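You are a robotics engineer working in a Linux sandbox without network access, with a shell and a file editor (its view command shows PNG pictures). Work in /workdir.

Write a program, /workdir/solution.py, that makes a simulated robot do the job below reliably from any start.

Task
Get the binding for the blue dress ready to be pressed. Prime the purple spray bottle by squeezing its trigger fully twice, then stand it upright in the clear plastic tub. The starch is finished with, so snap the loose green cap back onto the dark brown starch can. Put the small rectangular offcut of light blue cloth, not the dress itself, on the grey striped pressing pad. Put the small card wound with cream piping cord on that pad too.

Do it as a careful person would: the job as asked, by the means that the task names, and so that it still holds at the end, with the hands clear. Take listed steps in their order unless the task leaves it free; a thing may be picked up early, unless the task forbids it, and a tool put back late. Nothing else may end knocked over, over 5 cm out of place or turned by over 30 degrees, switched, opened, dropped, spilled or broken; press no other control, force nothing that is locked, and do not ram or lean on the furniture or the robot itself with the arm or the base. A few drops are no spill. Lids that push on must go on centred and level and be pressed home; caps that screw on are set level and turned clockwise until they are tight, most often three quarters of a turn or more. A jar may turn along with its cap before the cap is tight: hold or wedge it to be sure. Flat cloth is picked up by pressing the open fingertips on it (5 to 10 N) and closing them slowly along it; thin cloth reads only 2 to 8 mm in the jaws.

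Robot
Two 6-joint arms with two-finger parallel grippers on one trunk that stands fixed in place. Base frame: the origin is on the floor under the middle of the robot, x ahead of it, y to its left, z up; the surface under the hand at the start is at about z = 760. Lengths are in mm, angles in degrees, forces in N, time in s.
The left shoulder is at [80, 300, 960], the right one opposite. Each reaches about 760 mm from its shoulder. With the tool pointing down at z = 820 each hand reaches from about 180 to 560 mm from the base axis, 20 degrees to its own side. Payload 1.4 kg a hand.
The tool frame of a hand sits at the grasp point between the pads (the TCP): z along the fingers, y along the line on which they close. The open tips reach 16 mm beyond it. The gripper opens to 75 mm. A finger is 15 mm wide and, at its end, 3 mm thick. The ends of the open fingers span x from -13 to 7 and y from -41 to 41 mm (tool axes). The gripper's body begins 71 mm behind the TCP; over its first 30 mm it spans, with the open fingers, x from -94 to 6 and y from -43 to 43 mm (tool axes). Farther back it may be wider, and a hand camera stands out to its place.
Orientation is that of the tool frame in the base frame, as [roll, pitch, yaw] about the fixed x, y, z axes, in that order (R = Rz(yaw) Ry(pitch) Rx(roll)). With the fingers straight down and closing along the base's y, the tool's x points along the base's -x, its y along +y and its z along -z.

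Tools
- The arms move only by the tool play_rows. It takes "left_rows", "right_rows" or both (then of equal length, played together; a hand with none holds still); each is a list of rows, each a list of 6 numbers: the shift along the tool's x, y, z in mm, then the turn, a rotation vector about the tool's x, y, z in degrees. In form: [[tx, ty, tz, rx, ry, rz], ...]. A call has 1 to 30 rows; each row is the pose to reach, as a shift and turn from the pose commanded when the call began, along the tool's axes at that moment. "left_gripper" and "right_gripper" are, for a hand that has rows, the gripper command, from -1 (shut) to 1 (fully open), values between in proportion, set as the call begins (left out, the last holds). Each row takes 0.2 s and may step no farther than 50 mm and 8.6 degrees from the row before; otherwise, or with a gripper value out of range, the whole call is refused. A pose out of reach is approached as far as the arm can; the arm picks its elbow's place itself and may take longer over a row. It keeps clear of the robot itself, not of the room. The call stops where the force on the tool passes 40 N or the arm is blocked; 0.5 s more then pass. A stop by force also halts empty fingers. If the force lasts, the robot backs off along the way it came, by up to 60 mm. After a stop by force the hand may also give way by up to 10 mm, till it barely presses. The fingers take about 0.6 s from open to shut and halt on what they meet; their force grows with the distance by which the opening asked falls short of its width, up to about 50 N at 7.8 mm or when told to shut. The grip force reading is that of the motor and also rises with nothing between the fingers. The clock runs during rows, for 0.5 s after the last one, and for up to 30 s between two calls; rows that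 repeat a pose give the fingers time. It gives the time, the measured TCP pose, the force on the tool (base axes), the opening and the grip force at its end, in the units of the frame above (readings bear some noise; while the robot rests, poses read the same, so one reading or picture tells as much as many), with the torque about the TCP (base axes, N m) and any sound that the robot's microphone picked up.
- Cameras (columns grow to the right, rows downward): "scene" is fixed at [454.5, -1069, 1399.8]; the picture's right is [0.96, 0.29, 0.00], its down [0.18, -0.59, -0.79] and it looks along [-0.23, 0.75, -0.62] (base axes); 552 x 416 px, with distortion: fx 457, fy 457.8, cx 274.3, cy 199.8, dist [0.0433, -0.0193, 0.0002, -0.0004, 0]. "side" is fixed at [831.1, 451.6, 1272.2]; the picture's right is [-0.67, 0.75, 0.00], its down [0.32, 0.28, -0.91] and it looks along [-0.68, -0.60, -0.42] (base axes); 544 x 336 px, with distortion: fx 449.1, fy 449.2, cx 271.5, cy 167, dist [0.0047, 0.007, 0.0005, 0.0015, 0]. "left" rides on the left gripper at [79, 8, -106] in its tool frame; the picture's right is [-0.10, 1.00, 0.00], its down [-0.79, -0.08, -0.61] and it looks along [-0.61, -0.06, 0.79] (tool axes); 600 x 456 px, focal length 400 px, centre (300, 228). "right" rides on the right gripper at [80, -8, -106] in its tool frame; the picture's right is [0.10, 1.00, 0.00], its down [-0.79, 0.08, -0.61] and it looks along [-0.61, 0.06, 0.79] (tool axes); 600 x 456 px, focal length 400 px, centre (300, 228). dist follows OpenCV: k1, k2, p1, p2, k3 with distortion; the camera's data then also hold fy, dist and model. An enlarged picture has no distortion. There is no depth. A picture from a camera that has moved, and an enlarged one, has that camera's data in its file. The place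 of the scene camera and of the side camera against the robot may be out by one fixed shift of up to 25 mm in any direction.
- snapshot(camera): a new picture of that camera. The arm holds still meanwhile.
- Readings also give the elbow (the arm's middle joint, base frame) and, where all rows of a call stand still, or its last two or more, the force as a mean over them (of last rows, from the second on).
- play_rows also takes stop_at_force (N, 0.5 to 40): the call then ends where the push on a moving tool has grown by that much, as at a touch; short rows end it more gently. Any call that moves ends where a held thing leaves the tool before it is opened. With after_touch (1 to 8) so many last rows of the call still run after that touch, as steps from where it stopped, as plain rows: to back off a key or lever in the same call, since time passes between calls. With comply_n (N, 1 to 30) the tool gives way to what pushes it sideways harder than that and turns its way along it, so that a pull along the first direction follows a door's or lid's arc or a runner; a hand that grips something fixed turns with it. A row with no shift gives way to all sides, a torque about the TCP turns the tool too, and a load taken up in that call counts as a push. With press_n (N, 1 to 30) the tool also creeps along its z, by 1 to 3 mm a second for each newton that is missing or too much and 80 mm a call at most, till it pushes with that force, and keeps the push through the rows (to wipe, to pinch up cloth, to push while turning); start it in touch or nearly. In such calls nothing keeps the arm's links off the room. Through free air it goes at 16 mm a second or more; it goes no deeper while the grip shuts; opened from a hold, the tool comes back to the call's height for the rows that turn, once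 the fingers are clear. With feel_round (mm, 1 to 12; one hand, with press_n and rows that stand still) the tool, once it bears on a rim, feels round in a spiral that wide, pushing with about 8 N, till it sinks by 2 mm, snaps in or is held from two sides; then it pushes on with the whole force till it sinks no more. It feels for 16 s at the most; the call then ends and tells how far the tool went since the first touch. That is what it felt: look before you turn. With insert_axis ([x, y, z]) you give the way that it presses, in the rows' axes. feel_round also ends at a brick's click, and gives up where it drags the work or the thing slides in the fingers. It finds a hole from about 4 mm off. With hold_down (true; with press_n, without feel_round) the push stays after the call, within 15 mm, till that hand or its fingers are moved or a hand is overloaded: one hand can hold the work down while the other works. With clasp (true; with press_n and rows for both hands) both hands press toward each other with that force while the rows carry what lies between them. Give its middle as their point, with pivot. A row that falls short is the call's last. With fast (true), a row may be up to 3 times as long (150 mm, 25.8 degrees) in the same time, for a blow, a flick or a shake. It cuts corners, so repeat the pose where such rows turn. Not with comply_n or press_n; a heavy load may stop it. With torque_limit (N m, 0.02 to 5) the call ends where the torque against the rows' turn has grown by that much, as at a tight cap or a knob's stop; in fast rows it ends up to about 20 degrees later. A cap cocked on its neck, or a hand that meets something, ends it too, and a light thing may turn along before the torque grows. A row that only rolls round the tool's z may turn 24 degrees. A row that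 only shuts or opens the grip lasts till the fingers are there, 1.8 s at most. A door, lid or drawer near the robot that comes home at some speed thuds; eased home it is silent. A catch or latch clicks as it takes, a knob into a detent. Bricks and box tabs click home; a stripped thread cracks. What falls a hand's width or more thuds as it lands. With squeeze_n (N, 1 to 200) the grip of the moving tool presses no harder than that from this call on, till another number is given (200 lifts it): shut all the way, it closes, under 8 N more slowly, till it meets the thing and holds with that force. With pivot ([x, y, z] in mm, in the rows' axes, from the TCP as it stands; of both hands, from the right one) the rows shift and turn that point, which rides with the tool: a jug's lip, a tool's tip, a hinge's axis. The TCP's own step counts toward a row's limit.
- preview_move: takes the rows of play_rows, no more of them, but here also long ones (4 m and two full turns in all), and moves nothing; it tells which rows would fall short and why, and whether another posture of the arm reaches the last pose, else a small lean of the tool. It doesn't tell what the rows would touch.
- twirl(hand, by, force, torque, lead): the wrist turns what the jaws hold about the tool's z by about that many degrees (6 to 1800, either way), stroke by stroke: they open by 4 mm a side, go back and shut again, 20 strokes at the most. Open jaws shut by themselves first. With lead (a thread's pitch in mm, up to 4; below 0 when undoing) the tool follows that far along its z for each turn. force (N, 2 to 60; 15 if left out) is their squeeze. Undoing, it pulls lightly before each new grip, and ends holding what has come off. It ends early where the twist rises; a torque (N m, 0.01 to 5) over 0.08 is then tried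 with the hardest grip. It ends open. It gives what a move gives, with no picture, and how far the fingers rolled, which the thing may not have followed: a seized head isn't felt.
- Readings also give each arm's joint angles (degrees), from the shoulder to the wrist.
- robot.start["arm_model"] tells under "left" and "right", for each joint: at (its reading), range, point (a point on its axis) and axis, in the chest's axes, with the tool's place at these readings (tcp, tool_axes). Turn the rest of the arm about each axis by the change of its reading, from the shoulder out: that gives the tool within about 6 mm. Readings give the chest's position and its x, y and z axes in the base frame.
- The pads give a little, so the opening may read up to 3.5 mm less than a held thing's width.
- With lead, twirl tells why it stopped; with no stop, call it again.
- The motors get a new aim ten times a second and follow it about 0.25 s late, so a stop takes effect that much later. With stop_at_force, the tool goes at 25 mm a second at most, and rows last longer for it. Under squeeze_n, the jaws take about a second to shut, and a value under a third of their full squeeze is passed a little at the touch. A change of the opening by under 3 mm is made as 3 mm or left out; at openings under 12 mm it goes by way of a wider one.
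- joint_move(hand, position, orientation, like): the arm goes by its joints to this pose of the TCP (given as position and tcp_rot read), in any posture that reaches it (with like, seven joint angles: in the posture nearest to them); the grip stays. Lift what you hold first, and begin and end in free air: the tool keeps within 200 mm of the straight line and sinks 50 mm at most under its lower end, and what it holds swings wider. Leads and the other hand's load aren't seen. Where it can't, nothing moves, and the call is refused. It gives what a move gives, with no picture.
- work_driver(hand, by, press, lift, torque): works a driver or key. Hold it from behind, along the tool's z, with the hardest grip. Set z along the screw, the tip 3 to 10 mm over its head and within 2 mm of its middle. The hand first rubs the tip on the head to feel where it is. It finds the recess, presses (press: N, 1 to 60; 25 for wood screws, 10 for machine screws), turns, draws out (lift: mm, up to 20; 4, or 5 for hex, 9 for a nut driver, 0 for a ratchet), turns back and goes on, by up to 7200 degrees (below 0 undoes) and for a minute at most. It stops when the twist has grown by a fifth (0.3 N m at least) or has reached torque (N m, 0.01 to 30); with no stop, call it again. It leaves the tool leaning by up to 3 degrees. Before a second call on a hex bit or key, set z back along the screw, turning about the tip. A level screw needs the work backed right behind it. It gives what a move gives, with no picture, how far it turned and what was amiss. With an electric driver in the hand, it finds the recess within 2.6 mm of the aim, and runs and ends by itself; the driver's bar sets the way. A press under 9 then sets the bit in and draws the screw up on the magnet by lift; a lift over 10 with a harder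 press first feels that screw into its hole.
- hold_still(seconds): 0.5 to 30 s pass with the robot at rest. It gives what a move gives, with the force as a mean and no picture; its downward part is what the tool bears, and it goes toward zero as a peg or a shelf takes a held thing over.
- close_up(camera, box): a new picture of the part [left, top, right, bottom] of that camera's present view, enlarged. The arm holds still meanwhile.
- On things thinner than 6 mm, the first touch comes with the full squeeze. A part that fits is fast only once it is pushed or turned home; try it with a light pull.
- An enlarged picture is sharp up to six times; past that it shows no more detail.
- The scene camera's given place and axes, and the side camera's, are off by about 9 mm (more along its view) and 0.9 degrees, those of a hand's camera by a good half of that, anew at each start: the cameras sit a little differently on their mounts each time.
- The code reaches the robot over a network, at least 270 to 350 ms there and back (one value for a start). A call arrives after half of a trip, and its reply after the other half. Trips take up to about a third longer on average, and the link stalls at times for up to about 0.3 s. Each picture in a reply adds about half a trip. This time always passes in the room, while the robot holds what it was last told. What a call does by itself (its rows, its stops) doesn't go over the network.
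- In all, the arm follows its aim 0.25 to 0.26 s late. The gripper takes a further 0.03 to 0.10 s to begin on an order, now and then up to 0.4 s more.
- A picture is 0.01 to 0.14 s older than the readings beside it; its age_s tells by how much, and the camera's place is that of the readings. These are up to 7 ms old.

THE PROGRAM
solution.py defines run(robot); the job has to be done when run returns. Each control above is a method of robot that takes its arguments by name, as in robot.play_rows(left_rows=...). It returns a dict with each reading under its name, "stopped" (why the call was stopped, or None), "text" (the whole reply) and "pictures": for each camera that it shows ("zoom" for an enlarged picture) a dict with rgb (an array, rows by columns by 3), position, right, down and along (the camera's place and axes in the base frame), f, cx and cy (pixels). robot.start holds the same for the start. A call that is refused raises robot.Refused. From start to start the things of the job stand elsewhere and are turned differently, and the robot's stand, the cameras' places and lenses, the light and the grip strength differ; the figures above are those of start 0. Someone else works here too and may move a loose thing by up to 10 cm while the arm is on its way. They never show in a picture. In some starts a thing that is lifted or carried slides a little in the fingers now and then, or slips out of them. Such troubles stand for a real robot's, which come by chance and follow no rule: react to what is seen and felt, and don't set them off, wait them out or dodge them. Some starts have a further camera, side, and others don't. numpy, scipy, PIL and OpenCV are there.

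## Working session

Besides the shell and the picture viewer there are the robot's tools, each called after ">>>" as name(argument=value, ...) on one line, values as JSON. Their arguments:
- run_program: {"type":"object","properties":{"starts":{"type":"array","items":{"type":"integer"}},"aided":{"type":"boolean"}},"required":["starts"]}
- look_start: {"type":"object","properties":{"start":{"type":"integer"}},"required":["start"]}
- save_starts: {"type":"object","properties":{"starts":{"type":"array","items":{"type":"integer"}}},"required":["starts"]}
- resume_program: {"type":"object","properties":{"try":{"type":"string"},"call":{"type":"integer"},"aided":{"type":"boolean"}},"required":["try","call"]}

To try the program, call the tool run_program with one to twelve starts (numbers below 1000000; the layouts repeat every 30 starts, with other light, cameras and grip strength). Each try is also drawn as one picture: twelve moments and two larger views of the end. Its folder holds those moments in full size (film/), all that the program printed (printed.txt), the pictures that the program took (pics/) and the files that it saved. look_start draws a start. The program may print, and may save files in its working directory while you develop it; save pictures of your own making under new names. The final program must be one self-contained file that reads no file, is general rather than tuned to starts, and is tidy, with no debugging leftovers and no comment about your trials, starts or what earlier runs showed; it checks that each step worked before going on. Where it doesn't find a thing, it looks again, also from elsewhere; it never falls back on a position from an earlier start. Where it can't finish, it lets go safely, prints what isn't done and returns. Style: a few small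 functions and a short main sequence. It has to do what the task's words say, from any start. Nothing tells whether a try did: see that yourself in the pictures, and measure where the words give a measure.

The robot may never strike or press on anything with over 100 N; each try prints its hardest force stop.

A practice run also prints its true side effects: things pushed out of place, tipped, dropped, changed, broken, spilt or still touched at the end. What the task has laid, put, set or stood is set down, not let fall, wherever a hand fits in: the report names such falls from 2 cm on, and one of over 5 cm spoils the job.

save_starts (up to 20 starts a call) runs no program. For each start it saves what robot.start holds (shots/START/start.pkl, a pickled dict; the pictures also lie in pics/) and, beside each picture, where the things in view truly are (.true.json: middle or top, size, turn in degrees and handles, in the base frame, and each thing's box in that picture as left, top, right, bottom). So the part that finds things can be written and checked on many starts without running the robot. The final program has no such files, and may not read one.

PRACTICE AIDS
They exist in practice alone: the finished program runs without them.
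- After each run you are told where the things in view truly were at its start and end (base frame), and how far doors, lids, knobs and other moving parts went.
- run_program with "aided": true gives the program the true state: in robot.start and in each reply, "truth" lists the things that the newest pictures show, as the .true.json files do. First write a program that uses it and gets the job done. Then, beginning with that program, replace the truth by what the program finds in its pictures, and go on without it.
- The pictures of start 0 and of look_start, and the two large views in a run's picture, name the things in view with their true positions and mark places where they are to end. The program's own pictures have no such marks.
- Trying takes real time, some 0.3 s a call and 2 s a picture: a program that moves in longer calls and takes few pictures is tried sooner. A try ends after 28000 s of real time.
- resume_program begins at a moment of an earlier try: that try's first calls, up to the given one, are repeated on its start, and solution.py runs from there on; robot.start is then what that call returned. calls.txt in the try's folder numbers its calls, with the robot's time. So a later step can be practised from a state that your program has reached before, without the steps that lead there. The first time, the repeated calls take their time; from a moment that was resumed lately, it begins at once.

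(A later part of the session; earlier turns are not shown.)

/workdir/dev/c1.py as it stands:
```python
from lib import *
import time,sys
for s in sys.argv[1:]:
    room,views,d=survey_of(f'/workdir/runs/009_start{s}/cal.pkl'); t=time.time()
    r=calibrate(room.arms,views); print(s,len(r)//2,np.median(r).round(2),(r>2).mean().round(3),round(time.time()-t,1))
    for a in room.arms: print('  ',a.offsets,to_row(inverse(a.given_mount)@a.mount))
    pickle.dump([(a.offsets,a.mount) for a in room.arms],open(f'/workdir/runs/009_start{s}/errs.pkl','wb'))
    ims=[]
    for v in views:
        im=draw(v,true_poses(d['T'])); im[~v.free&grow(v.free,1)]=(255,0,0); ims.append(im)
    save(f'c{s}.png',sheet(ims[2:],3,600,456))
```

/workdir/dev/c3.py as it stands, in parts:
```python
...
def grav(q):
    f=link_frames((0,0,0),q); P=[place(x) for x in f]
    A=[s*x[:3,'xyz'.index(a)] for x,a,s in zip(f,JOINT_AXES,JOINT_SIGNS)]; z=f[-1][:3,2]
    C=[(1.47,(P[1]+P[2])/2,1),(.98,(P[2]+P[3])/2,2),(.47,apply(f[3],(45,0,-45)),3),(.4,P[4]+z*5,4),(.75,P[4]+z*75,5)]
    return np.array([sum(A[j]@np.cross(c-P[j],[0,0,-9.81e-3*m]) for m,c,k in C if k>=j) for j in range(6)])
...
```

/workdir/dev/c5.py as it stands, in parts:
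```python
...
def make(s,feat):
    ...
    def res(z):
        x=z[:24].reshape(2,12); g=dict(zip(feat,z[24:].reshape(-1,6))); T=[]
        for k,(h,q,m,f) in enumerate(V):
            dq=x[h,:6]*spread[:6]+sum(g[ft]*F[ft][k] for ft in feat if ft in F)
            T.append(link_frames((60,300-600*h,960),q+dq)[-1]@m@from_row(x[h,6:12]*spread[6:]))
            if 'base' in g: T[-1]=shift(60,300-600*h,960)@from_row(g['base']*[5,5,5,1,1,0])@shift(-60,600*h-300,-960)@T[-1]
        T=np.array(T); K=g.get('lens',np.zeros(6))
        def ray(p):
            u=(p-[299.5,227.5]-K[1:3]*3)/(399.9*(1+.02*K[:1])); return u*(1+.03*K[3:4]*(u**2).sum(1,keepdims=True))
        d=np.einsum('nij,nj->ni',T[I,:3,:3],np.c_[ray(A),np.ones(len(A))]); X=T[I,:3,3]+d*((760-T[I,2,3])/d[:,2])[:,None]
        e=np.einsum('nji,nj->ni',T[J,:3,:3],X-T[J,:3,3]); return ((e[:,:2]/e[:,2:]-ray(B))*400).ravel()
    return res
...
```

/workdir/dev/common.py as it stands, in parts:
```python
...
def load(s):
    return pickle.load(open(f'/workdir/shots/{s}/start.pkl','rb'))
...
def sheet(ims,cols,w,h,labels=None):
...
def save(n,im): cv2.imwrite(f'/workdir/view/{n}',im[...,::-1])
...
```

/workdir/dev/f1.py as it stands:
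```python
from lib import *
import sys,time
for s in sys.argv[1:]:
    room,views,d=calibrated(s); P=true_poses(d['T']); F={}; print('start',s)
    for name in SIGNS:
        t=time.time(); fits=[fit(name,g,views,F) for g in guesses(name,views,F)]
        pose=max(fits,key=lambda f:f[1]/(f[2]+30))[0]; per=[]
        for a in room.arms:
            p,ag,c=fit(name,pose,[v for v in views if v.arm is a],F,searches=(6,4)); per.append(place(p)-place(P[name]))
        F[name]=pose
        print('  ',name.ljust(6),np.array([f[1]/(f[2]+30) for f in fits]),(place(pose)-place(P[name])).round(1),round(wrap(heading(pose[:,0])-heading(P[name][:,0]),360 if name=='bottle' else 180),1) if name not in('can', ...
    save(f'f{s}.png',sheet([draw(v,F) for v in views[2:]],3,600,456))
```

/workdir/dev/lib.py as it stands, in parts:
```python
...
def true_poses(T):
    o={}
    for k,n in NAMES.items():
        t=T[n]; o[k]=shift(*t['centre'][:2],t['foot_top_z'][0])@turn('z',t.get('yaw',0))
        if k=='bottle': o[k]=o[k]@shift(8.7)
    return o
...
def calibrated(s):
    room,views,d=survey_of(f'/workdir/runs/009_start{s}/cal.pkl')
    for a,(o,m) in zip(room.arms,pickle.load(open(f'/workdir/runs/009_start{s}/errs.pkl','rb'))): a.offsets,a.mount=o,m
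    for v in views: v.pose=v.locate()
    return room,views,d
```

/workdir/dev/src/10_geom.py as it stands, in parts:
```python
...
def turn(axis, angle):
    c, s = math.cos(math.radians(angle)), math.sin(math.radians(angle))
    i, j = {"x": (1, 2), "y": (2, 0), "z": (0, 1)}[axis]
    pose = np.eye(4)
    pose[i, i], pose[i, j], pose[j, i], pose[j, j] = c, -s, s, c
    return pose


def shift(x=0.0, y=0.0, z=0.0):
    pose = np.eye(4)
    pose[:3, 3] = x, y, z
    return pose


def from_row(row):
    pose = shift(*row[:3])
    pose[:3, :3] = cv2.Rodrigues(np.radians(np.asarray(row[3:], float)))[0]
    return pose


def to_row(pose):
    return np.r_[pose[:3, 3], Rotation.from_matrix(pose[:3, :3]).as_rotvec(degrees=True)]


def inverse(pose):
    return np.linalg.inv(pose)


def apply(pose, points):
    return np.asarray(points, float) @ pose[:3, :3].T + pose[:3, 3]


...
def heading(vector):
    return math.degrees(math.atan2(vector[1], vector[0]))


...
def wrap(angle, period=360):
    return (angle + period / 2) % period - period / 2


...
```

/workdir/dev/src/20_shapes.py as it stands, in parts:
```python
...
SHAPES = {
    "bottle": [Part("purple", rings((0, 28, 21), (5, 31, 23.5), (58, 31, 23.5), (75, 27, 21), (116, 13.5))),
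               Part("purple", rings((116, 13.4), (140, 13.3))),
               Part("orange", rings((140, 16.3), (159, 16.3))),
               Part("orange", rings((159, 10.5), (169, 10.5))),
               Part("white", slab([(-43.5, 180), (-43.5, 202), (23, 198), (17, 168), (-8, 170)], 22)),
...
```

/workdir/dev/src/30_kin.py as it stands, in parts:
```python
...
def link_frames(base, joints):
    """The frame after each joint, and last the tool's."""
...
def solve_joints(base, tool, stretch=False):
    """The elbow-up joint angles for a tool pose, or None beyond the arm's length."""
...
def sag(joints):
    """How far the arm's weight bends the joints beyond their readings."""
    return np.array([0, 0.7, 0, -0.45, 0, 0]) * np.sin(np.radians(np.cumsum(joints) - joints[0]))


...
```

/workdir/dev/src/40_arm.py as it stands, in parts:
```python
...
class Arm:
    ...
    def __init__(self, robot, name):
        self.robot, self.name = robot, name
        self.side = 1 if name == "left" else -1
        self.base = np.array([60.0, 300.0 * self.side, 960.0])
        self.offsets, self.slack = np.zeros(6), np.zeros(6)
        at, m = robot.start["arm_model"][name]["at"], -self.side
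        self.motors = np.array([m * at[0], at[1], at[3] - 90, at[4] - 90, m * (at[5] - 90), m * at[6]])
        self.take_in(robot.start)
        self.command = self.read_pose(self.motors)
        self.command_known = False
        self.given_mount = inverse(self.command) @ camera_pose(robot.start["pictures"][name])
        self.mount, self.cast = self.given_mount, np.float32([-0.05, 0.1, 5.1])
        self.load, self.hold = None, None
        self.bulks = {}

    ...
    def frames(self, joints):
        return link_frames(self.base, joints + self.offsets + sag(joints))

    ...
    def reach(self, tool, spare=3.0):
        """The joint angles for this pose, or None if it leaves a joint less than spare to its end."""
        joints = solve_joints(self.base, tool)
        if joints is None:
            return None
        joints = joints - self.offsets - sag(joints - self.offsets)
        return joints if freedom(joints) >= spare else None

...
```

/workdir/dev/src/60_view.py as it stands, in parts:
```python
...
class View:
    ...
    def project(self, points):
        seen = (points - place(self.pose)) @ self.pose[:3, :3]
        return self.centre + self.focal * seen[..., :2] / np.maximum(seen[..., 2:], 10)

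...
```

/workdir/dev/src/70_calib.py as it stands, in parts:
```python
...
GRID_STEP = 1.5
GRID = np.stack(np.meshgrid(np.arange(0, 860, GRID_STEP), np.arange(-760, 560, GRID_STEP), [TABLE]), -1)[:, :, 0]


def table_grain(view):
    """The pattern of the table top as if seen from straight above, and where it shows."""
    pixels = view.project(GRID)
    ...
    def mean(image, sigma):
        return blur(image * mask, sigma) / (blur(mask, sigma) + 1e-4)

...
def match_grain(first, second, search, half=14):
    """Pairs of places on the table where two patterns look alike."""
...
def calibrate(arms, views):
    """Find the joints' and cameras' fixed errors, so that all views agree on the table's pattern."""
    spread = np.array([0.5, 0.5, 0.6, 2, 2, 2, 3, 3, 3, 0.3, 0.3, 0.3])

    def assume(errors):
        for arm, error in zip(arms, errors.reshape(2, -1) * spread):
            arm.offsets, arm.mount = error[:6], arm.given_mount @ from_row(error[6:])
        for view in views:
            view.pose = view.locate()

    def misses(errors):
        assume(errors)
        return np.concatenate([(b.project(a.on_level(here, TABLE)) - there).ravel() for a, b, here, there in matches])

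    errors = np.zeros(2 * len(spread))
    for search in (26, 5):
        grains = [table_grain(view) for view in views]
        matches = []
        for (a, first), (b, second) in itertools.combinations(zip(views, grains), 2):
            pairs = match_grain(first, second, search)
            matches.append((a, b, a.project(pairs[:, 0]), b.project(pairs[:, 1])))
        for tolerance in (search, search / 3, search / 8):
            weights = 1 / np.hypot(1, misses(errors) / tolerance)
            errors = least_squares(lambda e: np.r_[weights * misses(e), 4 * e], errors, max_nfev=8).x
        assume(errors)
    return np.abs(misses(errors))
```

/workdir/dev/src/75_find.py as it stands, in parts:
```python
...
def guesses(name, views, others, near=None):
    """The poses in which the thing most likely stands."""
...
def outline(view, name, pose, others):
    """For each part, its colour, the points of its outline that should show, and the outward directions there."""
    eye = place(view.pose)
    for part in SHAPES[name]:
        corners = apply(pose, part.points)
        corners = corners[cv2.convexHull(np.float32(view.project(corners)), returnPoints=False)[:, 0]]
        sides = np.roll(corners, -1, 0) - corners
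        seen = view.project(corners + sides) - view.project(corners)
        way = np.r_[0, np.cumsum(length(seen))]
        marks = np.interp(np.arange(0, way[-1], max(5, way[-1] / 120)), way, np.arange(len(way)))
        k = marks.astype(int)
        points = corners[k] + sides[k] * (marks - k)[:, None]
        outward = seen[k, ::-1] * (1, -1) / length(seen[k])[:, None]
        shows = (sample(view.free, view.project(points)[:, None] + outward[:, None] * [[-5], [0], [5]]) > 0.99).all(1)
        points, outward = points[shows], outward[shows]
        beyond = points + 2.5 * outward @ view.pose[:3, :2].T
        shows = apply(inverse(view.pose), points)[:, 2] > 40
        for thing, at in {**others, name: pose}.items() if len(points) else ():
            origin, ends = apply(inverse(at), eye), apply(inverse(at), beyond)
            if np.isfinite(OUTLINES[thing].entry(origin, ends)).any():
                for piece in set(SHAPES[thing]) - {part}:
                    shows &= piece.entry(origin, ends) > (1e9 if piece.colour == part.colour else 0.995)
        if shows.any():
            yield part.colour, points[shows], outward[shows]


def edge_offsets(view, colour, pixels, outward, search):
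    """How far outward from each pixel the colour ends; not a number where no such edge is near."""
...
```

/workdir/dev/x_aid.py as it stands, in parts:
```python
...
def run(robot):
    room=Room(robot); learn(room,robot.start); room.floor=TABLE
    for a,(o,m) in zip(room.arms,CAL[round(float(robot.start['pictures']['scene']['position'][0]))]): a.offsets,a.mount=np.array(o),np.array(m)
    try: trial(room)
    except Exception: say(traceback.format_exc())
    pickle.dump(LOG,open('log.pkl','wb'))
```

```bash
cd /workdir/dev && python - <<'E'
s=open('src/75_find.py').read()
s=s.replace('''        corners = apply(pose, part.points)
''','''        corners = apply(pose, part.points)
        if apply(inverse(view.pose), corners)[:, 2].min() < 25:
            continue
''')
s=s.replace('''        shows = apply(inverse(view.pose), points)[:, 2] > 40
        for thing, at in {**others, name: pose}.items() if len(points) else ():''','''        shows = np.ones(len(points), bool)
        for thing, at in {**others, name: pose}.items():''')
s=s.replace("np.arange(0, way[-1], max","np.arange(0, way[-1] - 0.1, max")
open('src/75_find.py','w').write(s)
E
python f1.py 9 0 13 20 24 27 33 36
```

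```text
start 9
   bottle [0.4  0.63 0.  ] [ 2.5 -2.2  0.6] 1.2 [0.6 2.3 0.7] 3.2
   can    [0.31 0.   0.  ] [ 1.8 -3.4  1. ]  [-1.1 -1.9 -0.8] 1.1
   cap    [0.78 0.   0.  ] [ 2.2 -2.5  0.7]  [ 0.4  1.3 -0.1] 0.4
   card   [0.78 0.31 0.29 0.26 0.15 0.24] [ 0.9 -3.7  0.2] -0.7 [-1.  -1.7  0.9] 0.8
   pad    [0.46 0.49 0.22] [-35.5 -42.6   1.1] 89.5 [-2.1  0.4  2.4] 0.8
   tub    [0.81 0.29 0.48] [ 4.1 -3.8 -0.2] -1.1 [-1.2 -2.7 -1.8] 0.6
start 0
   bottle [0.75 0.74 0.  ] [-17.4 -10.1   1.6] -2.3 [ 1.9 -1.8 -0.7] 2.7
   can    [0.35 0.03 0.03] [-16.9  -6.7   2.9]  [ 2.3 -1.4 -1. ] 1.3
   cap    [0.87 0.   0.  ] [-15.7  -9.4   1.5]  [ 2.1 -0.8 -1.5] 0.4
   card   [0.66 0.49 0.25 0.1  0.31 0.32] [-23.2  -8.2   0.6] -1.9 [ 2.5 -5.  -0.3] 1.0
   pad    [0.72 0.57 0.26] [-30.6  -5.5   3.6] -1.5 [-3.   0.8 -0.2] 0.8
   tub    [0.82 0.39 0.83] [-15.1 -14.5  -0.7] -1.9 [ 1.3 -1.4 -0.9] 0.7
start 13
   bottle [0.63 0.   0.  ] [-11.5   0.6  -0.3] 0.9 [ 2.9  1.2 -1.9] 2.6
   can    [0.38 0.   0.  ] [-13.3   0.1   0.7]  [ 1.   0.8 -1.3] 1.3
   cap    [0.83 0.04 0.  ] [-13.4   0.3   0.4]  [ 0.7  0.3 -1.2] 0.4
   card   [0.76 0.41 0.18 0.22 0.25 0.32] [-14.1   0.   -0.1] -0.9 [-0.  -1.3 -1. ] 0.8
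   pad    [0.67 0.67 0.6 ] [-13.7  -2.    2.6] 0.3 [-1.4 -1.8  2.9] 0.8
   tub    [0.84 0.38 0.84] [-14.3  -0.5   1.2] -0.6 [ 2.4  1.2 -2.3] 0.7
start 20
   bottle [0.67 0.   0.  ] [-3.8  3.2  0.6] 1.6 [ 1.2  3.7 -0.8] 2.8
   can    [0.41 0.03 0.  ] [-4.6  0.7 -0.3]  [ 0.1  1.4 -0.5] 1.3
   cap    [0.85 0.   0.  ] [-5.2  1.8  0.5]  [ 0.9  2.  -0.7] 0.5
   card   [0.82 0.41 0.24 0.26 0.2  0.21] [-4.2 -0.5 -0.9] 0.2 [-1.3  1.   0.9] 1.0
   pad    [0.57 0.57 0.51] [-3.6 -2.4 -0. ] 0.4 [-3.7 -3.1  4. ] 0.8
   tub    [0.86 0.45 0.44] [-5.2  2.   0.1] -0.3 [ 1.4  1.5 -3.1] 0.7
start 24
   bottle [0.66 0.   0.  ] [-8.1 -4.8 -0.3] -0.3 [1.  0.5 1.6] 2.2
   can    [0.54 0.06 0.  ] [-11.2  -6.3  -0.5]  [-0.1  0.3  0.8] 1.3
   cap    [0.9  0.01 0.  ] [-9.6 -3.9  0.1]  [ 0.3 -0.3  0.4] 0.4
   card   [0.75 0.36 0.21 0.24 0.02 0.02] [-12.4  -3.5  -0.2] -0.7 [ 0.3 -2.2 -0.2] 1.1
   pad    [0.67 0.45 0.68] [-16.6  -9.1   0.2] -0.8 [-1.6 -2.7  2.6] 0.9
   tub    [0.68 0.31 0.63] [-7.6 -4.9 -0.1] -1.2 [ 0.2  2.1 -1. ] 0.7
start 27
   bottle [0.72 0.62 0.  ] [ -0.7 -16.3   0.2] -1.6 [-0.9  0.2  0.8] 3.1
   can    [0.4  0.06 0.  ] [ -3.4 -11.6  -0.3]  [-0.2  0.1  0.1] 1.5
   cap    [0.88 0.   0.  ] [  1.  -11.7   0.6]  [-0.1 -0.1 -1.1] 0.5
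   card   [0.78 0.3  0.25 0.21 0.22 0.22] [ -3.6 -15.   -0.6] -2.5 [-0.2 -1.4 -0.8] 0.9
   pad    [0.61 0.62 0.48] [-13.3 -18.3  -0.9] -1.8 [-0.8 -4.4  1.2] 0.6
   tub    [0.85 0.56 0.48] [  5.9 -14.7   0.2] -2.5 [ 0.4  0.7 -1.4] 0.6
start 33
   bottle [0.66 0.   0.  ] [-3.1 -0.7  0.2] -0.3 [1.3 3.  1.3] 2.5
   can    [0.29 0.07 0.  ] [-3.  -4.2 -0.2]  [-0.5 -0.1 -0.4] 1.3
   cap    [0.87 0.   0.  ] [-3.5 -1.9 -0.3]  [0.9 1.6 1. ] 0.4
   card   [0.78 0.45 0.15 0.09 0.07 0.08] [-1.8 -3.1 -0.9] 0.6 [ 0.9 -1.  -0. ] 0.9
   pad    [0.75 0.75 0.54] [-8.1 -5.4  2. ] 1.0 [ 1.6 -3.6  0.8] 0.7
   tub    [0.78 0.36 0.34] [-2.9 -0.6 -0.1] -0.1 [ 0.7  2.5 -1.5] 0.9
start 36
   bottle [0.72 0.   0.  ] [-6.6  0.7 -0.3] 0.1 [-0.4 -0.5  1.6] 2.8
   can    [0.38 0.   0.  ] [-4.8  1.   0.7]  [ 0.4 -1.6  1.4] 1.0
   cap    [0.84 0.01 0.  ] [-5.1  0.7  0.7]  [ 0.1 -0.9 -0.8] 0.4
   card   [0.69 0.41 0.21 0.21 0.21 0.25] [-7.   1.1 -0.4] -0.8 [ 0.1 -3.   0.9] 0.9
   pad    [0.64 0.41 0.64] [-6.6  0.6  1.1] 0.1 [-1.6 -3.9  4.5] 0.8
   tub    [0.7  0.36 0.34] [-5.8 -0.5  1.5] -0.4 [ 0.3 -1.5 -1.2] 0.8
```

```bash
cd /workdir/dev && cat > c6.py <<'E'
from lib import *
out={}
for s in [9,0,13,20,24,27,33,36]:
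    room,views,d=calibrated(s); P=true_poses(d['T']); F={}
    for name in SIGNS:
        if name!='pad': F[name]=max([fit(name,g,views,F) for g in guesses(name,views,F)],key=lambda f:f[1]/(f[2]+30))[0]
    An=[]
    for name in ('bottle','cap','can','tub','card'):
        pose=F[name]; Pt=P[name].copy(); dy=heading(pose[:,0])-heading(Pt[:,0])
        if name in('can','cap'): Pt=Pt@turn('z',dy)
        elif abs(wrap(dy))>90: Pt=Pt@turn('z',180)
        for i,v in enumerate(views):
            for c,pts,o in outline(v,name,pose,{k:p for k,p in F.items() if k!=name}):
                px=v.project(pts); g=px+o*edge_offsets(v,c,px,o,7)[:,None]; k=np.isfinite(g[:,0])
                An.append(np.c_[np.full(k.sum(),i),apply(Pt@inverse(pose),pts[k]),o[k],g[k]])
    g=[table_grain(v) for v in views]; M=[]
    for i,j in itertools.combinations(range(len(views)),2):
        p=match_grain(g[i],g[j],7)
        if len(p): M.append((i,j,views[i].project(p[:,0]),views[j].project(p[:,1])))
    An=np.vstack(An)
    I=np.concatenate([[m[0]]*len(m[2]) for m in M]);J=np.concatenate([[m[1]]*len(m[2]) for m in M]);A=np.vstack([m[2] for m in M]);B=np.vstack([m[3] for m in M]);K=An[:,0].astype(int)
    f=np.array([v.focal for v in views]); ray=lambda p,i:(p-[299.5,227.5])/f[i][:,None]
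    def poses(x): return np.array([v.pose@from_row(r) for v,r in zip(views,x.reshape(-1,6))])
    def res(x):
        T=poses(x); dd=np.einsum('nij,nj->ni',T[I,:3,:3],np.c_[ray(A,I),np.ones(len(A))]); X=T[I,:3,3]+dd*((760-T[I,2,3])/dd[:,2])[:,None]
        e=np.einsum('nji,nj->ni',T[J,:3,:3],X-T[J,:3,3]); a=np.einsum('nji,nj->ni',T[K,:3,:3],An[:,1:4]-T[K,:3,3])
        return np.r_[((e[:,:2]/e[:,2:]-ray(B,J))*400).ravel(),((a[:,:2]/a[:,2:]-ray(An[:,6:],K))*An[:,4:6]).sum(1)*400*.4]
    x=np.zeros(6*len(views))
    for tol in (100,100,30,10,3,1,.7,.7):
        r=res(x); w=1/np.hypot(1,r/tol); Jm=np.array([(res(x+1e-4*e)-r)/1e-4*w for e in np.eye(len(x))]); H=Jm@Jm.T+1e-3*np.eye(len(x)); x-=np.linalg.solve(H,Jm@(r*w)+1e-3*x)
    sd=np.sqrt(np.diag(np.linalg.inv(H))).reshape(-1,6); print(s,f[0],np.median(np.abs(r[:2*len(I)])).round(2),np.median(np.abs(r[2*len(I):]/.4)).round(2),np.median(sd,0))
    out[s]=[dict(h=int(v.arm.name=='right'),q=v.joints,m=v.arm.given_mount,T=T,H=H[6*i:6*i+6,6*i:6*i+6],sd=sd[i]) for i,(v,T) in enumerate(zip(views,poses(x)))]
pickle.dump(out,open('true_cams.pkl','wb'))
E
python c6.py; cat > c7.py <<'E'
from lib import *
D=pickle.load(open('true_cams.pkl','rb'))
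for s in (13,27,24):
  for h in (0,1):
    base=np.array([60,300-600*h,960.])
    for v in D[s]:
        if v['h']==h: print(s,h,v['q'].round(0),solve_joints(base,v['T']@inverse(v['m']),True)-v['q'],v['sd'][:3].max().round(1))
E
python c7.py
```

```text
9 399.9 0.2 0.93 [0.56 0.55 0.44 0.07 0.07 0.05]
0 399.9 0.28 0.74 [0.79 0.79 0.48 0.11 0.1  0.07]
13 399.9 0.21 0.89 [0.52 0.52 0.48 0.07 0.07 0.05]
20 399.9 0.25 0.82 [0.5  0.47 0.41 0.07 0.07 0.05]
24 399.9 0.28 0.84 [0.58 0.64 0.37 0.09 0.08 0.05]
27 399.9 0.28 0.84 [0.54 0.56 0.4  0.07 0.07 0.05]
33 399.9 0.25 0.86 [0.48 0.57 0.35 0.07 0.06 0.04]
36 399.9 0.25 0.78 [0.6  0.55 0.46 0.07 0.07 0.05]
13 0 [-43.  15.  -7.  -9.  -0. -43.] [ 0.74  1.09 -0.68  0.19 -1.5  -0.99] 0.7
13 0 [-33.  21. -21.  -7. -14. -29.] [ 0.34  1.59 -2.18  1.   -1.14 -1.27] 0.4
13 0 [-24.  28. -31. -11.   6.  50.] [-1.02  2.11 -3.26  1.88 -1.48 -2.57] 0.6
13 0 [-43.  18. -21. -15.  -6.  12.] [-0.37  2.1  -2.44  1.32 -1.39 -1.76] 0.5
13 0 [-50.  38. -48.  -8. -13.  53.] [-1.06  3.4  -5.1   3.15 -1.9  -2.52] 0.5
13 0 [-39.  23. -18. -27.  18. -40.] [ 0.45  1.82 -1.95  1.47 -1.11 -0.85] 0.5
13 0 [-52.  38. -43. -17.   8. -11.] [ 0.02  3.4  -5.04  2.91 -1.45 -1.19] 0.5
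13 1 [ 13.  10.   0. -10.  -0.  14.] [-1.25  1.75 -1.29  1.58 -0.24 -2.19] 0.6
13 1 [ 44.  28. -32. -11.   6.  50.] [-1.5   1.75 -1.    2.3  -0.06 -2.75] 0.6
13 1 [ 30.  26. -27.  -9.   3. -47.] [-0.71  3.48 -4.    3.07 -0.6  -1.89] 0.9
13 1 [ 28.  11.  -7. -11.   5.   8.] [-1.37  1.85 -1.28  1.74 -0.26 -2.58] 0.7
13 1 [ 30.  11.  -5.  -7.  18. -28.] [-1.17  2.25 -2.1   1.71 -0.33 -2.67] 1.2
13 1 [-22. -13.  13.  -7. -21.  54.] [-0.92  1.11 -0.24  1.91 -0.9  -2.14] 1.4
13 1 [ -2. -12.  18.  -9.   7.  -3.] [-1.13  1.44 -0.51  0.66 -0.8  -2.32] 0.9
27 0 [ 31.   5.   7. -12.  -1.  31.] [ 0.95 -2.54  1.89 -2.18 -0.29 -1.13] 2.4
27 0 [-25.   9.  -3.  -8. -17. -43.] [-1.51 -2.51  2.37 -2.16 -0.7  -3.53] 0.6
27 0 [-18.  18. -13. -14.  -6.  68.] [-0.78 -3.1   3.4  -3.11 -0.93 -2.72] 0.5
27 0 [-14.  24. -27.  -7.  10.  -2.] [-0.73 -3.3   3.92 -3.28 -0.9  -2.69] 0.5
27 0 [-52.  34. -29. -19. -31.  59.] [-1.8  -2.54  4.3  -3.41 -1.56 -3.79] 0.5
27 0 [-24.  32. -32. -13.  23. -48.] [-0.84 -3.41  4.74 -4.04 -0.92 -2.78] 0.6
27 0 [-43.  38. -43. -17.   8. -11.] [-1.44 -3.62  5.83 -4.5  -1.54 -2.98] 0.5
27 1 [ 26.   8.   3. -11.  -0.  26.] [-0.89  2.73 -3.61  3.63  1.38  2.76] 0.5
27 1 [ 38.  39. -42. -16. -11.  93.] [-0.94  2.56 -4.04  4.93  1.2   2.59] 0.6
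27 1 [ 25.  36. -40. -14. -13. -67.] [ 0.09  3.98 -7.11  6.38  1.36  3.55] 0.6
27 1 [ 35.  24. -27.  -7.  10.  -2.] [-0.47  3.16 -4.9   4.67  1.09  3.02] 0.6
27 1 [ 32.  15.  -7. -21.  16. -46.] [-0.2   2.36 -3.39  4.05  1.03  3.26] 0.8
27 1 [-13.  10.   2. -23. -27.  53.] [-0.27  2.93 -3.9   4.13  0.83  3.16] 1.1
27 1 [-3. 10. -3. -9.  0. -6.] [-0.27  3.46 -4.66  4.03  0.61  3.24] 1.1
24 0 [-27.   8.   2. -10.   0. -27.] [-1.07  0.85 -0.78  0.21 -1.67 -2.83] 0.9
24 0 [-12.   6.  -2.  -9.  -9. -55.] [-0.75  0.83 -0.61 -0.04 -1.45 -2.25] 1.0
24 0 [ 1. 10. -4. -7.  8. 41.] [-0.89  0.54 -0.7   0.82 -0.88 -2.52] 0.8
24 0 [-15.  11.  -7. -11.   5.   8.] [-1.13  0.1  -0.04  0.22 -1.37 -2.86] 0.6
24 0 [-47.  26. -22. -12. -21.  54.] [-0.95 -0.43  1.93 -0.37 -1.91 -2.6 ] 0.4
24 0 [-19.  32. -32. -13.  24. -48.] [-0.79  1.21 -1.96  0.99 -1.81 -2.59] 0.4
24 0 [-44.  28. -37. -11.  -0.   5.] [-1.28  0.25  0.69 -0.09 -2.15 -2.56] 0.5
24 1 [43. 15. -6. -9.  0. 43.] [-1.94  2.9  -3.14  4.81 -0.07 -1.66] 0.6
24 1 [ 45.  39. -41. -16. -10.  93.] [-1.53  3.9  -5.7   6.46 -0.6  -1.34] 0.7
24 1 [ 32.  36. -42. -13. -13. -67.] [-0.95  5.5  -8.52  8.05  0.7  -0.83] 0.7
24 1 [ 31.  29. -30. -17.  -3. -16.] [-1.12  4.25 -5.81  6.63  0.06 -0.9 ] 0.5
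24 1 [ 41.  29. -30.  -7.  13. -47.] [-1.32  4.07 -5.5   6.14  0.51 -0.99] 1.1
24 1 [ -4.  10.   3. -23. -27.  53.] [-0.16  3.62 -3.64  4.64 -0.45 -0.01] 1.2
24 1 [ 8. 10. -3. -9. -0. -6.] [-0.73  4.   -4.4   5.1   0.07 -0.64] 0.8
```

```bash
cd /workdir/dev && cat > c8.py <<'E'
from c3 import grav
from lib import *
D=pickle.load(open('true_cams.pkl','rb'))
spread=np.array([2,2,2,3,3,3,4,4,4,.5,.5,.5])
def make(V,own,shared):
    for v in V: v['tau']=grav(v['q'])
    F={'tau':[v['tau']*.3 for v in V],'lin':[v['q']/60 for v in V],'gs':[np.tanh(v['tau']/.03)*.3 for v in V],'dir':[.3*np.sign(v['q']-u['q']) for u,v in zip(V[:1]+V,V)]}
    def res(z):
        x=z[:12]*spread; g=dict(zip(own+shared,z[12:].reshape(-1,6))); o=[]
        for k,v in enumerate(V):
            dq=x[:6]+sum(g[ft]*F[ft][k] for ft in g if ft in F); b=np.array([60,300-600*v['h'],960.])
            T=link_frames(b,v['q']+dq)[-1]@v['m']@from_row(x[6:])
            if 'base' in g: T=shift(*b)@from_row(g['base']*[10,10,10,1,1,0])@shift(*-b)@T
            if 'shift' in g: T=shift(*g['shift'][:3]*10)@T
            o.append(to_row(inverse(v['T'])@T)/np.hypot(v['sd'],[.3]*3+[.03]*3))
        return np.ravel(o)
    return res
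for own,sh in (([],['dir']),([],['dir','tau']),([],['dir','tau','gs']),([],['dir','tau','base']),([],['dir','tau','lin']),(['shift'],['dir','tau']),(['base'],['dir','tau']),(['lin'],['dir','tau']),(['tau'],['dir'])):
    R=[make([v for v in D[s] if v['h']==h],own,sh) for s in D for h in (0,1)]; n=6*len(sh); m=12+6*len(own); N=m*len(R)+n; z=np.zeros(N)
    for it in range(4):
        Hs=np.eye(N); b=Hs@z; med=[]
        for k,res in enumerate(R):
            idx=np.r_[m*k:m*k+m,N-n:N]; x=z[idx]; r=res(x); med.append(np.sqrt(np.mean(r**2)))
            Jm=np.array([(res(x+1e-4*e)-r)/1e-4 for e in np.eye(len(x))]); Hs[np.ix_(idx,idx)]+=Jm@Jm.T; b[idx]+=Jm@r
        z-=np.linalg.solve(Hs,b)
    print(own,sh,np.array(med).round(1),np.mean(med).round(2)); print('  ',z[-n:]); X=z[:-n].reshape(-1,m).copy(); X[:,:12]*=spread; print('  ',X.mean(0),'\n  ',X.std(0))
    if own==['shift']: print(X[:,:15].round(1))
E
python c8.py
```

```text
[] ['dir'] [3.8 1.6 2.  2.5 2.3 2.6 2.7 2.6 2.5 2.4 3.  2.1 2.4 2.6 1.9 2. ] 2.43
   [ 0.19  0.21  0.04 -0.24  0.27  0.07]
   [-0.38  0.38  0.2   0.26 -0.13 -0.25 -0.76  0.14 -0.11 -0.16  0.01  0.03] 
   [0.58 1.56 2.66 3.12 1.4  2.38 2.39 2.91 5.44 0.27 0.27 0.22]
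[] ['dir', 'tau'] [3.4 1.7 1.8 2.6 1.8 2.2 2.4 2.6 2.4 2.6 2.7 2.2 2.1 2.5 1.7 1.9] 2.28
   [ 0.2   0.1   0.17 -0.11  0.33  0.06  0.    0.26  0.57  0.72  0.89  0.  ]
   [-0.38 -0.36 -0.74  0.19 -0.15 -0.25 -0.81  0.17  0.25 -0.09 -0.02  0.01] 
   [0.58 1.6  2.63 3.08 1.4  2.37 2.3  2.9  5.32 0.25 0.26 0.21]
[] ['dir', 'tau', 'gs'] [3.2 1.6 1.8 2.6 1.8 2.3 2.1 2.5 2.5 2.7 2.6 2.1 2.  2.4 1.6 1.9] 2.23
   [ 0.2   0.07  0.17 -0.09  0.4   0.05  0.    0.26  0.63  0.74 -2.91  0.    0.   -0.32 -0.77  0.69  0.7   0.  ]
   [-0.39 -0.27 -0.64  0.01 -0.16 -0.26 -0.78  0.11  0.35 -0.1  -0.04 -0.  ] 
   [0.59 1.6  2.62 3.08 1.4  2.37 2.29 2.9  5.3  0.24 0.26 0.21]
[] ['dir', 'tau', 'base'] [2.8 1.  1.2 2.6 0.8 1.6 1.2 1.4 1.3 2.8 2.2 1.8 0.7 1.4 1.1 2.1] 1.63
   [ 0.11 -0.06  0.03 -0.04  0.18  0.05  0.    0.17  0.45  0.3   2.97  0.    0.26  0.02 -0.32  0.13 -1.1   0.  ]
   [-0.33  0.38 -0.76  0.84  0.04 -0.25 -0.72 -0.06  0.43 -0.08 -0.04 -0.01] 
   [0.59 1.65 2.57 3.04 1.28 2.4  2.36 2.76 5.36 0.24 0.25 0.22]
[] ['dir', 'tau', 'lin'] [3.3 1.6 1.7 2.7 1.8 2.2 2.3 2.4 2.3 2.7 2.6 2.2 1.9 2.5 1.6 1.9] 2.25
   [ 0.04  0.1   0.17 -0.09  0.36  0.06  0.    0.45  0.41  0.89 -0.1   0.    0.28 -0.44  0.06 -0.07 -0.23 -0.  ]
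   [-0.36 -0.69 -0.49  0.17 -0.16 -0.25 -0.79  0.11  0.3  -0.08 -0.02  0.01] 
   [0.59 1.61 2.64 3.09 1.4  2.37 2.3  2.89 5.33 0.25 0.26 0.21]
['shift'] ['dir', 'tau'] [1.8 1.4 1.3 1.1 1.7 2.  2.  2.2 2.2 0.9 1.2 1.6 2.  1.7 1.5 1.6] 1.66
   [ 0.15  0.09  0.11 -0.09  0.23  0.09  0.    0.2  -0.1   2.12 -0.24  0.  ]
   [-0.13 -0.05 -0.39  0.61 -0.07 -0.02 -0.67 -0.16  1.19 -0.1   0.01  0.04 -0.14 -0.02 -0.12  0.    0.    0.  ] 
   [0.43 0.41 0.79 2.16 1.35 2.42 2.53 2.77 3.93 0.26 0.26 0.21 0.81 0.27 0.36 0.   0.   0.  ]
[[ 0.  -0.2  0.1 -3.2 -1.3 -1.9  1.3 -1.   5.4 -0.1  0.3  0.1 -1.5 -0.1  0.2]
 [-0.4  0.4 -1.2  0.8  0.3  3.2  4.3 -6.9 -3.5 -0.3 -0.4 -0.4 -0.6 -0.1  0.1]
 [ 0.6  0.4 -1.  -0.8  2.  -0.6 -1.7 -1.5  3.   0.1  0.   0.1 -0.8  0.3 -0.4]
 [-0.7 -0.1  0.   4.2 -0.8 -1.3 -3.7 -0.4  4.4  0.1 -0.   0.1  1.6 -0.  -0.3]
 [-0.1 -0.5 -0.3  0.9 -1.4 -1.5  2.4  6.3  3.6  0.1  0.  -0.1  0.  -0.3 -0.6]
 [-0.9  0.3  0.2  1.8 -0.9 -2.1 -3.7  0.4  3.6 -0.4 -0.5 -0.3  0.4  0.2  0.1]
 [ 0.  -0.2  1.  -1.4 -0.9  3.1  1.1  0.8  1.1 -0.2 -0.1 -0.  -0.4 -0.4  0.3]
 [-0.3  0.3  0.2 -0.8  1.4  0.6 -0.2 -0.8  4.9 -0.5 -0.1 -0.1 -0.7  0.2  0.8]
 [-0.2  0.2 -1.1  0.9 -1.7 -2.  -4.6  0.1  1.3 -0.1 -0.3 -0.1 -0.2 -0.1 -0.3]
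 [-0.2  0.  -0.5  4.1  0.2 -0.  -0.3  0.7  0.5  0.6  0.2  0.1  1.3 -0.  -0.1]
 [-0.1 -0.3 -0.7 -2.4 -0.6 -2.  -1.4  1.8 -2.9  0.2  0.2  0.1 -1.3  0.  -0.3]
 [-0.   0.3 -1.2  3.3  1.2  3.4  0.2  3.2  2.6 -0.1  0.   0.1  0.6 -0.1  0. ]
 [-0.  -0.8  0.4  0.1 -1.5 -1.5  0.7 -2.9  0.4 -0.3  0.1 -0.   0.  -0.2 -0.3]
 [-0.1 -0.1 -0.3  0.1  2.1 -4.1 -4.8  1.2  7.4 -0.4  0.5  0.4 -0.4  0.7 -0.4]
 [ 0.9 -0.9  0.5 -0.9  1.9  1.8 -1.8 -1.  -6.8 -0.4 -0.2  0.  -0.4 -0.2 -0.3]
 [-0.7  0.3 -2.3  3.1 -1.4  4.4  1.4 -2.6 -5.8 -0.   0.5  0.5  0.2 -0.3 -0.5]]
['base'] ['dir', 'tau'] [0.8 0.6 0.6 0.8 0.6 1.1 0.5 0.9 0.9 0.6 0.6 0.8 0.6 0.5 0.8 1.1] 0.74
   [ 0.03 -0.04  0.02 -0.04  0.03  0.05  0.    0.13  0.08  0.82  2.05  0.  ]
   [-0.1   0.5  -0.08  0.68  0.05 -0.03 -0.59 -0.3   0.98 -0.08 -0.01  0.02  0.26 -0.   -0.18 -0.02 -1.1   0.  ] 
   [0.39 0.38 0.69 2.08 1.27 2.52 2.55 2.61 4.26 0.25 0.25 0.22 0.75 0.26 0.29 0.23 0.4  0.  ]
['lin'] ['dir', 'tau'] [3.  1.5 1.5 2.3 1.7 1.9 2.3 2.3 2.1 2.2 2.3 2.  1.9 2.3 1.4 1.7] 2.02
   [-0.02  0.17  0.23 -0.22  0.39  0.02  0.    0.18  0.58  0.77  0.26  0.  ]
   [-0.23 -0.17 -0.79  0.19 -0.11 -0.21 -0.96  0.04  0.12 -0.12  0.02  0.05  0.29 -0.12 -0.17  0.13 -0.06 -0.01] 
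   [0.56 1.87 2.66 2.92 1.39 2.35 2.54 2.81 5.1  0.24 0.26 0.22 0.3  1.15 0.6  0.88 0.5  0.05]
['tau'] ['dir'] [3.  1.5 1.8 2.3 1.7 1.9 2.4 2.5 2.2 2.1 2.4 1.9 2.  2.4 1.6 1.8] 2.11
   [ 0.18  0.15  0.2  -0.2   0.33  0.04]
   [-0.33 -0.27 -0.18  0.24 -0.11 -0.21 -0.97 -0.05  0.29 -0.12  0.02  0.05  0.    0.2   0.2   0.71  0.29  0.  ] 
   [0.6  2.35 1.78 2.89 1.38 2.36 2.58 2.95 5.24 0.24 0.26 0.22 0.   0.38 0.95 1.79 1.4  0.  ]
```

```bash
cd /workdir/dev && python - <<'E'
s=open('c8.py').read()
i=s.index('for own,sh in ('); j=s.index('\n',i)
s=s[:i]+"for own,sh in ((['base'],['dir','tau']),(['base'],['dir','tau','gs'])):"+s[j:]
s=s.replace("if own==['shift']: print(X[:,:15].round(1))","if len(sh)==2: print((X[:,12:17]*[10,10,10,1,1]).reshape(8,10).round(1))")
open('c8.py','w').write(s)
E
python c8.py
```

```text
['base'] ['dir', 'tau'] [0.8 0.6 0.6 0.8 0.6 1.1 0.5 0.9 0.9 0.6 0.6 0.8 0.6 0.5 0.8 1.1] 0.74
   [ 0.03 -0.04  0.02 -0.04  0.03  0.05  0.    0.13  0.08  0.82  2.05  0.  ]
   [-0.1   0.5  -0.08  0.68  0.05 -0.03 -0.59 -0.3   0.98 -0.08 -0.01  0.02  0.26 -0.   -0.18 -0.02 -1.1   0.  ] 
   [0.39 0.38 0.69 2.08 1.27 2.52 2.55 2.61 4.26 0.25 0.25 0.22 0.75 0.26 0.29 0.23 0.4  0.  ]
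[[-10.9   0.8  -0.9  -0.1  -1.6  -2.   -3.2  -0.5   0.1  -0.9]
 [ -4.    3.8  -3.8  -0.   -1.1  17.1   1.9  -5.    0.5  -0.5]
 [  5.4   0.4  -4.1   0.2  -1.4   8.9  -1.2   3.4  -0.4  -1.2]
 [  1.1  -0.9   0.4  -0.1  -1.7  -1.4  -0.6   5.8   0.1  -1.4]
 [  3.5   1.7  -3.4  -0.1  -1.5  14.6  -1.4  -2.8   0.   -0.3]
 [-10.4   1.8  -3.1   0.1  -0.8   9.5  -2.6  -1.3  -0.   -0.8]
 [  4.1   0.4  -2.5   0.1  -1.3   1.1   4.5  -3.7   0.   -1.3]
 [ -0.9   0.8  -4.5  -0.   -1.    5.3  -6.6  -3.   -0.6  -0.5]]
['base'] ['dir', 'tau', 'gs'] [0.7 0.5 0.6 0.8 0.6 1.1 0.4 0.9 0.9 0.6 0.6 0.8 0.6 0.6 0.8 1. ] 0.72
   [ 0.04 -0.05  0.02 -0.03  0.08  0.05  0.    0.13  0.09  0.82  0.32  0.    0.    0.43 -0.1   0.53  0.33  0.  ]
   [-0.12  0.36 -0.08  0.52  0.05 -0.05 -0.58 -0.33  1.02 -0.09 -0.02  0.01  0.25  0.01 -0.18 -0.   -1.07  0.  ] 
   [0.4  0.38 0.68 2.09 1.26 2.51 2.54 2.61 4.25 0.25 0.26 0.22 0.76 0.26 0.28 0.22 0.39 0.  ]
```

```bash
cd /workdir/dev && python - <<'E'
s=open('c8.py').read()
s+="    pickle.dump(dict(zip([(s,h) for s in D for h in (0,1)],X)),open('true_mounts.pkl','wb'))\n"
open('c8.py','w').write(s)
import os; os.system('python c8.py >/dev/null')
s=open('src/30_kin.py').read()
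s=s.replace("    return np.array([0, 0.7, 0, -0.45, 0, 0]) * np.sin(np.radians(np.cumsum(joints) - joints[0]))",
"    return np.array([0, 1.05, 0, -0.8, -0.33, 0]) * np.sin(np.radians([0, joints[1], 0, joints[1:4].sum(), joints[4], 0]))")
open('src/30_kin.py','w').write(s)
s=open('src/40_arm.py').read()
s=s.replace("self.offsets, self.slack = np.zeros(6), np.zeros(6)","self.footing, self.offsets, self.slack = np.eye(4), np.zeros(6), np.zeros(6)")
s=s.replace("return link_frames(self.base, joints + self.offsets + sag(joints))","return self.footing @ link_frames(self.base, joints + self.offsets + sag(joints))")
s=s.replace("joints = solve_joints(self.base, tool)\n","joints = solve_joints(self.base, inverse(self.footing) @ tool)\n")
open('src/40_arm.py','w').write(s)
s=open('src/70_calib.py').read()
s=s.replace('''    spread = np.array([0.5, 0.5, 0.6, 2, 2, 2, 3, 3, 3, 0.3, 0.3, 0.3])
''','')
s=s.replace('''errors.reshape(2, -1) * spread):
            arm.offsets, arm.mount = error[:6], arm.given_mount @ from_row(error[6:])''','''USUAL_ERRORS + errors.reshape(2, 3, 6) * ERROR_SPREAD):
            arm.footing = shift(*arm.base) @ from_row(footing) @ shift(*-arm.base)
            arm.offsets, arm.mount = offsets, arm.given_mount @ from_row(mount)''').replace("for arm, error in zip","for arm, (footing, offsets, mount) in zip")
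s=s.replace("np.zeros(2 * len(spread))","np.zeros(2 * ERROR_SPREAD.size)").replace("4 * e]","2 * e]")
s=s.replace('''[:, :, 0]
''','''[:, :, 0]
# An arm's errors: the shift and turn of its foot, the offsets of its joints, the shift and turn of its camera.
USUAL_ERRORS = np.array([[0, 0, -2, 0, -1.1, 0], [0, 0.7, 0, 0.7, 0, 0], [0, 0, 0, 0, 0, 0]])
ERROR_SPREAD = np.array([[3, 3, 3, 0.3, 0.45, 0.01], [0.4, 0.4, 0.7, 2.2, 2, 2.5], [3, 3, 4.5, 0.3, 0.3, 0.3]])
''',1)
open('src/70_calib.py','w').write(s)
for f in ('lib.py','x_aid.py'):
    s=open(f).read().replace("for a,(o,m) in","for a,(o,m,ft) in").replace("a.offsets,a.mount=o,m","a.offsets,a.mount,a.footing=o,m,ft").replace("a.offsets,a.mount=np.array(o),np.array(m)","a.offsets,a.mount,a.footing=np.array(o),np.array(m),np.array(ft)"); open(f,'w').write(s)
s=open('c1.py').read().replace("(a.offsets,a.mount)","(a.offsets,a.mount,a.footing)")
s=s.replace("    for a in room.arms: print('  ',a.offsets,to_row(inverse(a.given_mount)@a.mount))","""    TM=pickle.load(open('true_mounts.pkl','rb'))
    for h,a in enumerate(room.arms):
        mt=a.given_mount@from_row(TM[int(s),h][6:12]); print('  ',to_row(a.mount@inverse(mt)))""")
open('c1.py','w').write(s)
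E
python c1.py 9 0 13 20 24 27 33 36; python f1.py 9 0 13 20 24 27 33 36 | grep -E 'cap|pad'
```

```text
9 2148 0.54 0.021 8.5
   [-2.1   0.15 -1.3  -0.03  0.21  0.04]
   [-3.51 -0.85 -0.77 -0.15  0.33  0.03]
0 967 0.5 0.034 6.6
   [-1.39 -0.47  1.22 -0.14  0.11  0.01]
   [-0.76 -0.97 -0.81 -0.35 -0.09  0.01]
13 2006 0.45 0.012 8.4
   [-1.19 -0.85 -0.44 -0.06 -0.02  0.06]
   [-0.56  0.76 -4.78 -0.14 -0.04 -0.03]
20 2125 0.4 0.016 6.8
   [-1.57 -0.01 -0.01 -0.04  0.09 -0.01]
   [-1.71 -0.7  -1.78  0.02  0.17 -0.  ]
24 1488 0.4 0.015 5.9
   [-0.82 -0.06  0.19 -0.14  0.05 -0.  ]
   [-0.58  0.96 -0.87  0.21  0.1  -0.03]
27 1823 0.49 0.02 6.3
   [-0.84  0.22  0.44 -0.09  0.04  0.02]
   [-0.87 -0.66 -3.68 -0.06  0.12 -0.03]
33 1799 0.42 0.018 8.5
   [-1.19 -0.61 -0.27 -0.2   0.04  0.07]
   [-1.31  0.81  0.65  0.1  -0.03 -0.03]
36 2243 0.43 0.01 8.1
   [-1.79 -0.6  -1.84 -0.14  0.05 -0.02]
   [-2.51  0.07 -2.16  0.21  0.05 -0.07]
   cap    [0.79 0.   0.  ] [ 4.2 -1.7 -0.9]  [-0.1  0.8 -0. ] 0.3
   pad    [0.53 0.53 0.28] [ 3.4 -3.8 -1.6] -0.1 [-2.2 -4.9  1.8] 0.6
   cap    [0.88 0.01 0.  ] [-10.1  -5.7   0.1]  [ 1.1 -0.3 -1.1] 0.5
   pad    [0.64 0.64 0.26] [-21.3   1.6   1.3] -0.7 [-2.8 -0.6  2.3] 0.7
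   cap    [0.88 0.02 0.  ] [-12.6  -0.   -0.9]  [-0.1 -0.   0.5] 0.4
   pad    [0.69 0.69 0.41] [-12.3   0.2   0.6] 0.1 [-1.4 -2.4  1.1] 0.8
   cap    [0.88 0.04 0.  ] [-1.7  0.4 -0.6]  [ 0.2  0.8 -0.6] 0.6
   pad    [0.62 0.61 0.61] [-0.4 -1.4 -1.3] 0.3 [-1.9 -4.1  2.1] 0.9
   cap    [0.9 0.  0. ] [-9.9 -0.4 -0.3]  [ 0.3 -0.3  0.2] 0.5
   pad    [0.64 0.47 0.66] [-11.6  -1.9  -0.8] -0.0 [-4.1 -1.7  2.4] 0.9
   cap    [0.89 0.01 0.  ] [-0.4 -4.7 -0.2]  [-0.1  0.2 -0.4] 0.5
   pad    [0.6  0.59 0.6 ] [-5.7 -7.6 -1.6] -0.6 [-1.  -5.2  0.3] 0.9
   cap    [0.89 0.   0.  ] [-2.2 -2.4 -0.4]  [ 0.1 -0.6  0.4] 0.5
   pad    [0.72 0.71 0.72] [-9.4 -2.6 -0.2] 0.7 [ 4.6 -4.7 -0.9] 0.8
   cap    [0.89 0.   0.  ] [-4.8  0.6 -0.8]  [ 0.1 -0.1 -0.2] 0.5
   pad    [0.68 0.43 0.68] [-4.7  1.2  0.2] 0.2 [-2.4 -3.5  3.8] 0.9
```

```bash
cd /workdir/dev && cat >> lib.py <<'E'
def show_fit(v,name,pose,others,size=400,search=5):
    px=v.project(apply(pose,np.vstack([p.points for p in SHAPES[name]]))).clip(0,[600,456]); c=(px.min(0)+px.max(0))/2; h=(px.max(0)-px.min(0)).max()/2+12; k=size/2/h
    im=cv2.warpAffine(np.uint8(255*(v.rgb/255)**.75),np.array([[k,0,size/2-k*c[0]],[0,k,size/2-k*c[1]]]),(size,size),flags=cv2.INTER_CUBIC); n=0
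    for col,pts,o in outline(v,name,pose,others):
        p=v.project(pts); off=edge_offsets(v,col,p,o,search)
        for a,b,d in zip(p,o,off):
            n+=1; A=np.int32((a-c)*k+size/2).tolist(); cv2.circle(im,A,1,(0,255,255) if np.isfinite(d) else (255,0,0),-1)
            if np.isfinite(d): cv2.line(im,A,np.int32((a+b*d-c)*k+size/2).tolist(),(255,255,0),1)
    return im,n
E
cat > f2.py <<'E'
from lib import *
ims=[]
for s in (9,0,27):
    room,views,d=calibrated(s); F={}
    for name in ('bottle','can'):
        p=max([fit(name,g,views,F) for g in guesses(name,views,F)],key=lambda f:f[1]/(f[2]+30))[0]
        r=sorted([show_fit(v,name,p,F,340) for v in views],key=lambda r:-r[1]); ims+=[x[0] for x in r[:2 if name=='bottle' else 3]]; F[name]=p
save('s.png',sheet(ims,5,340,340))
E
python f2.py
```

```text
(no output)
```

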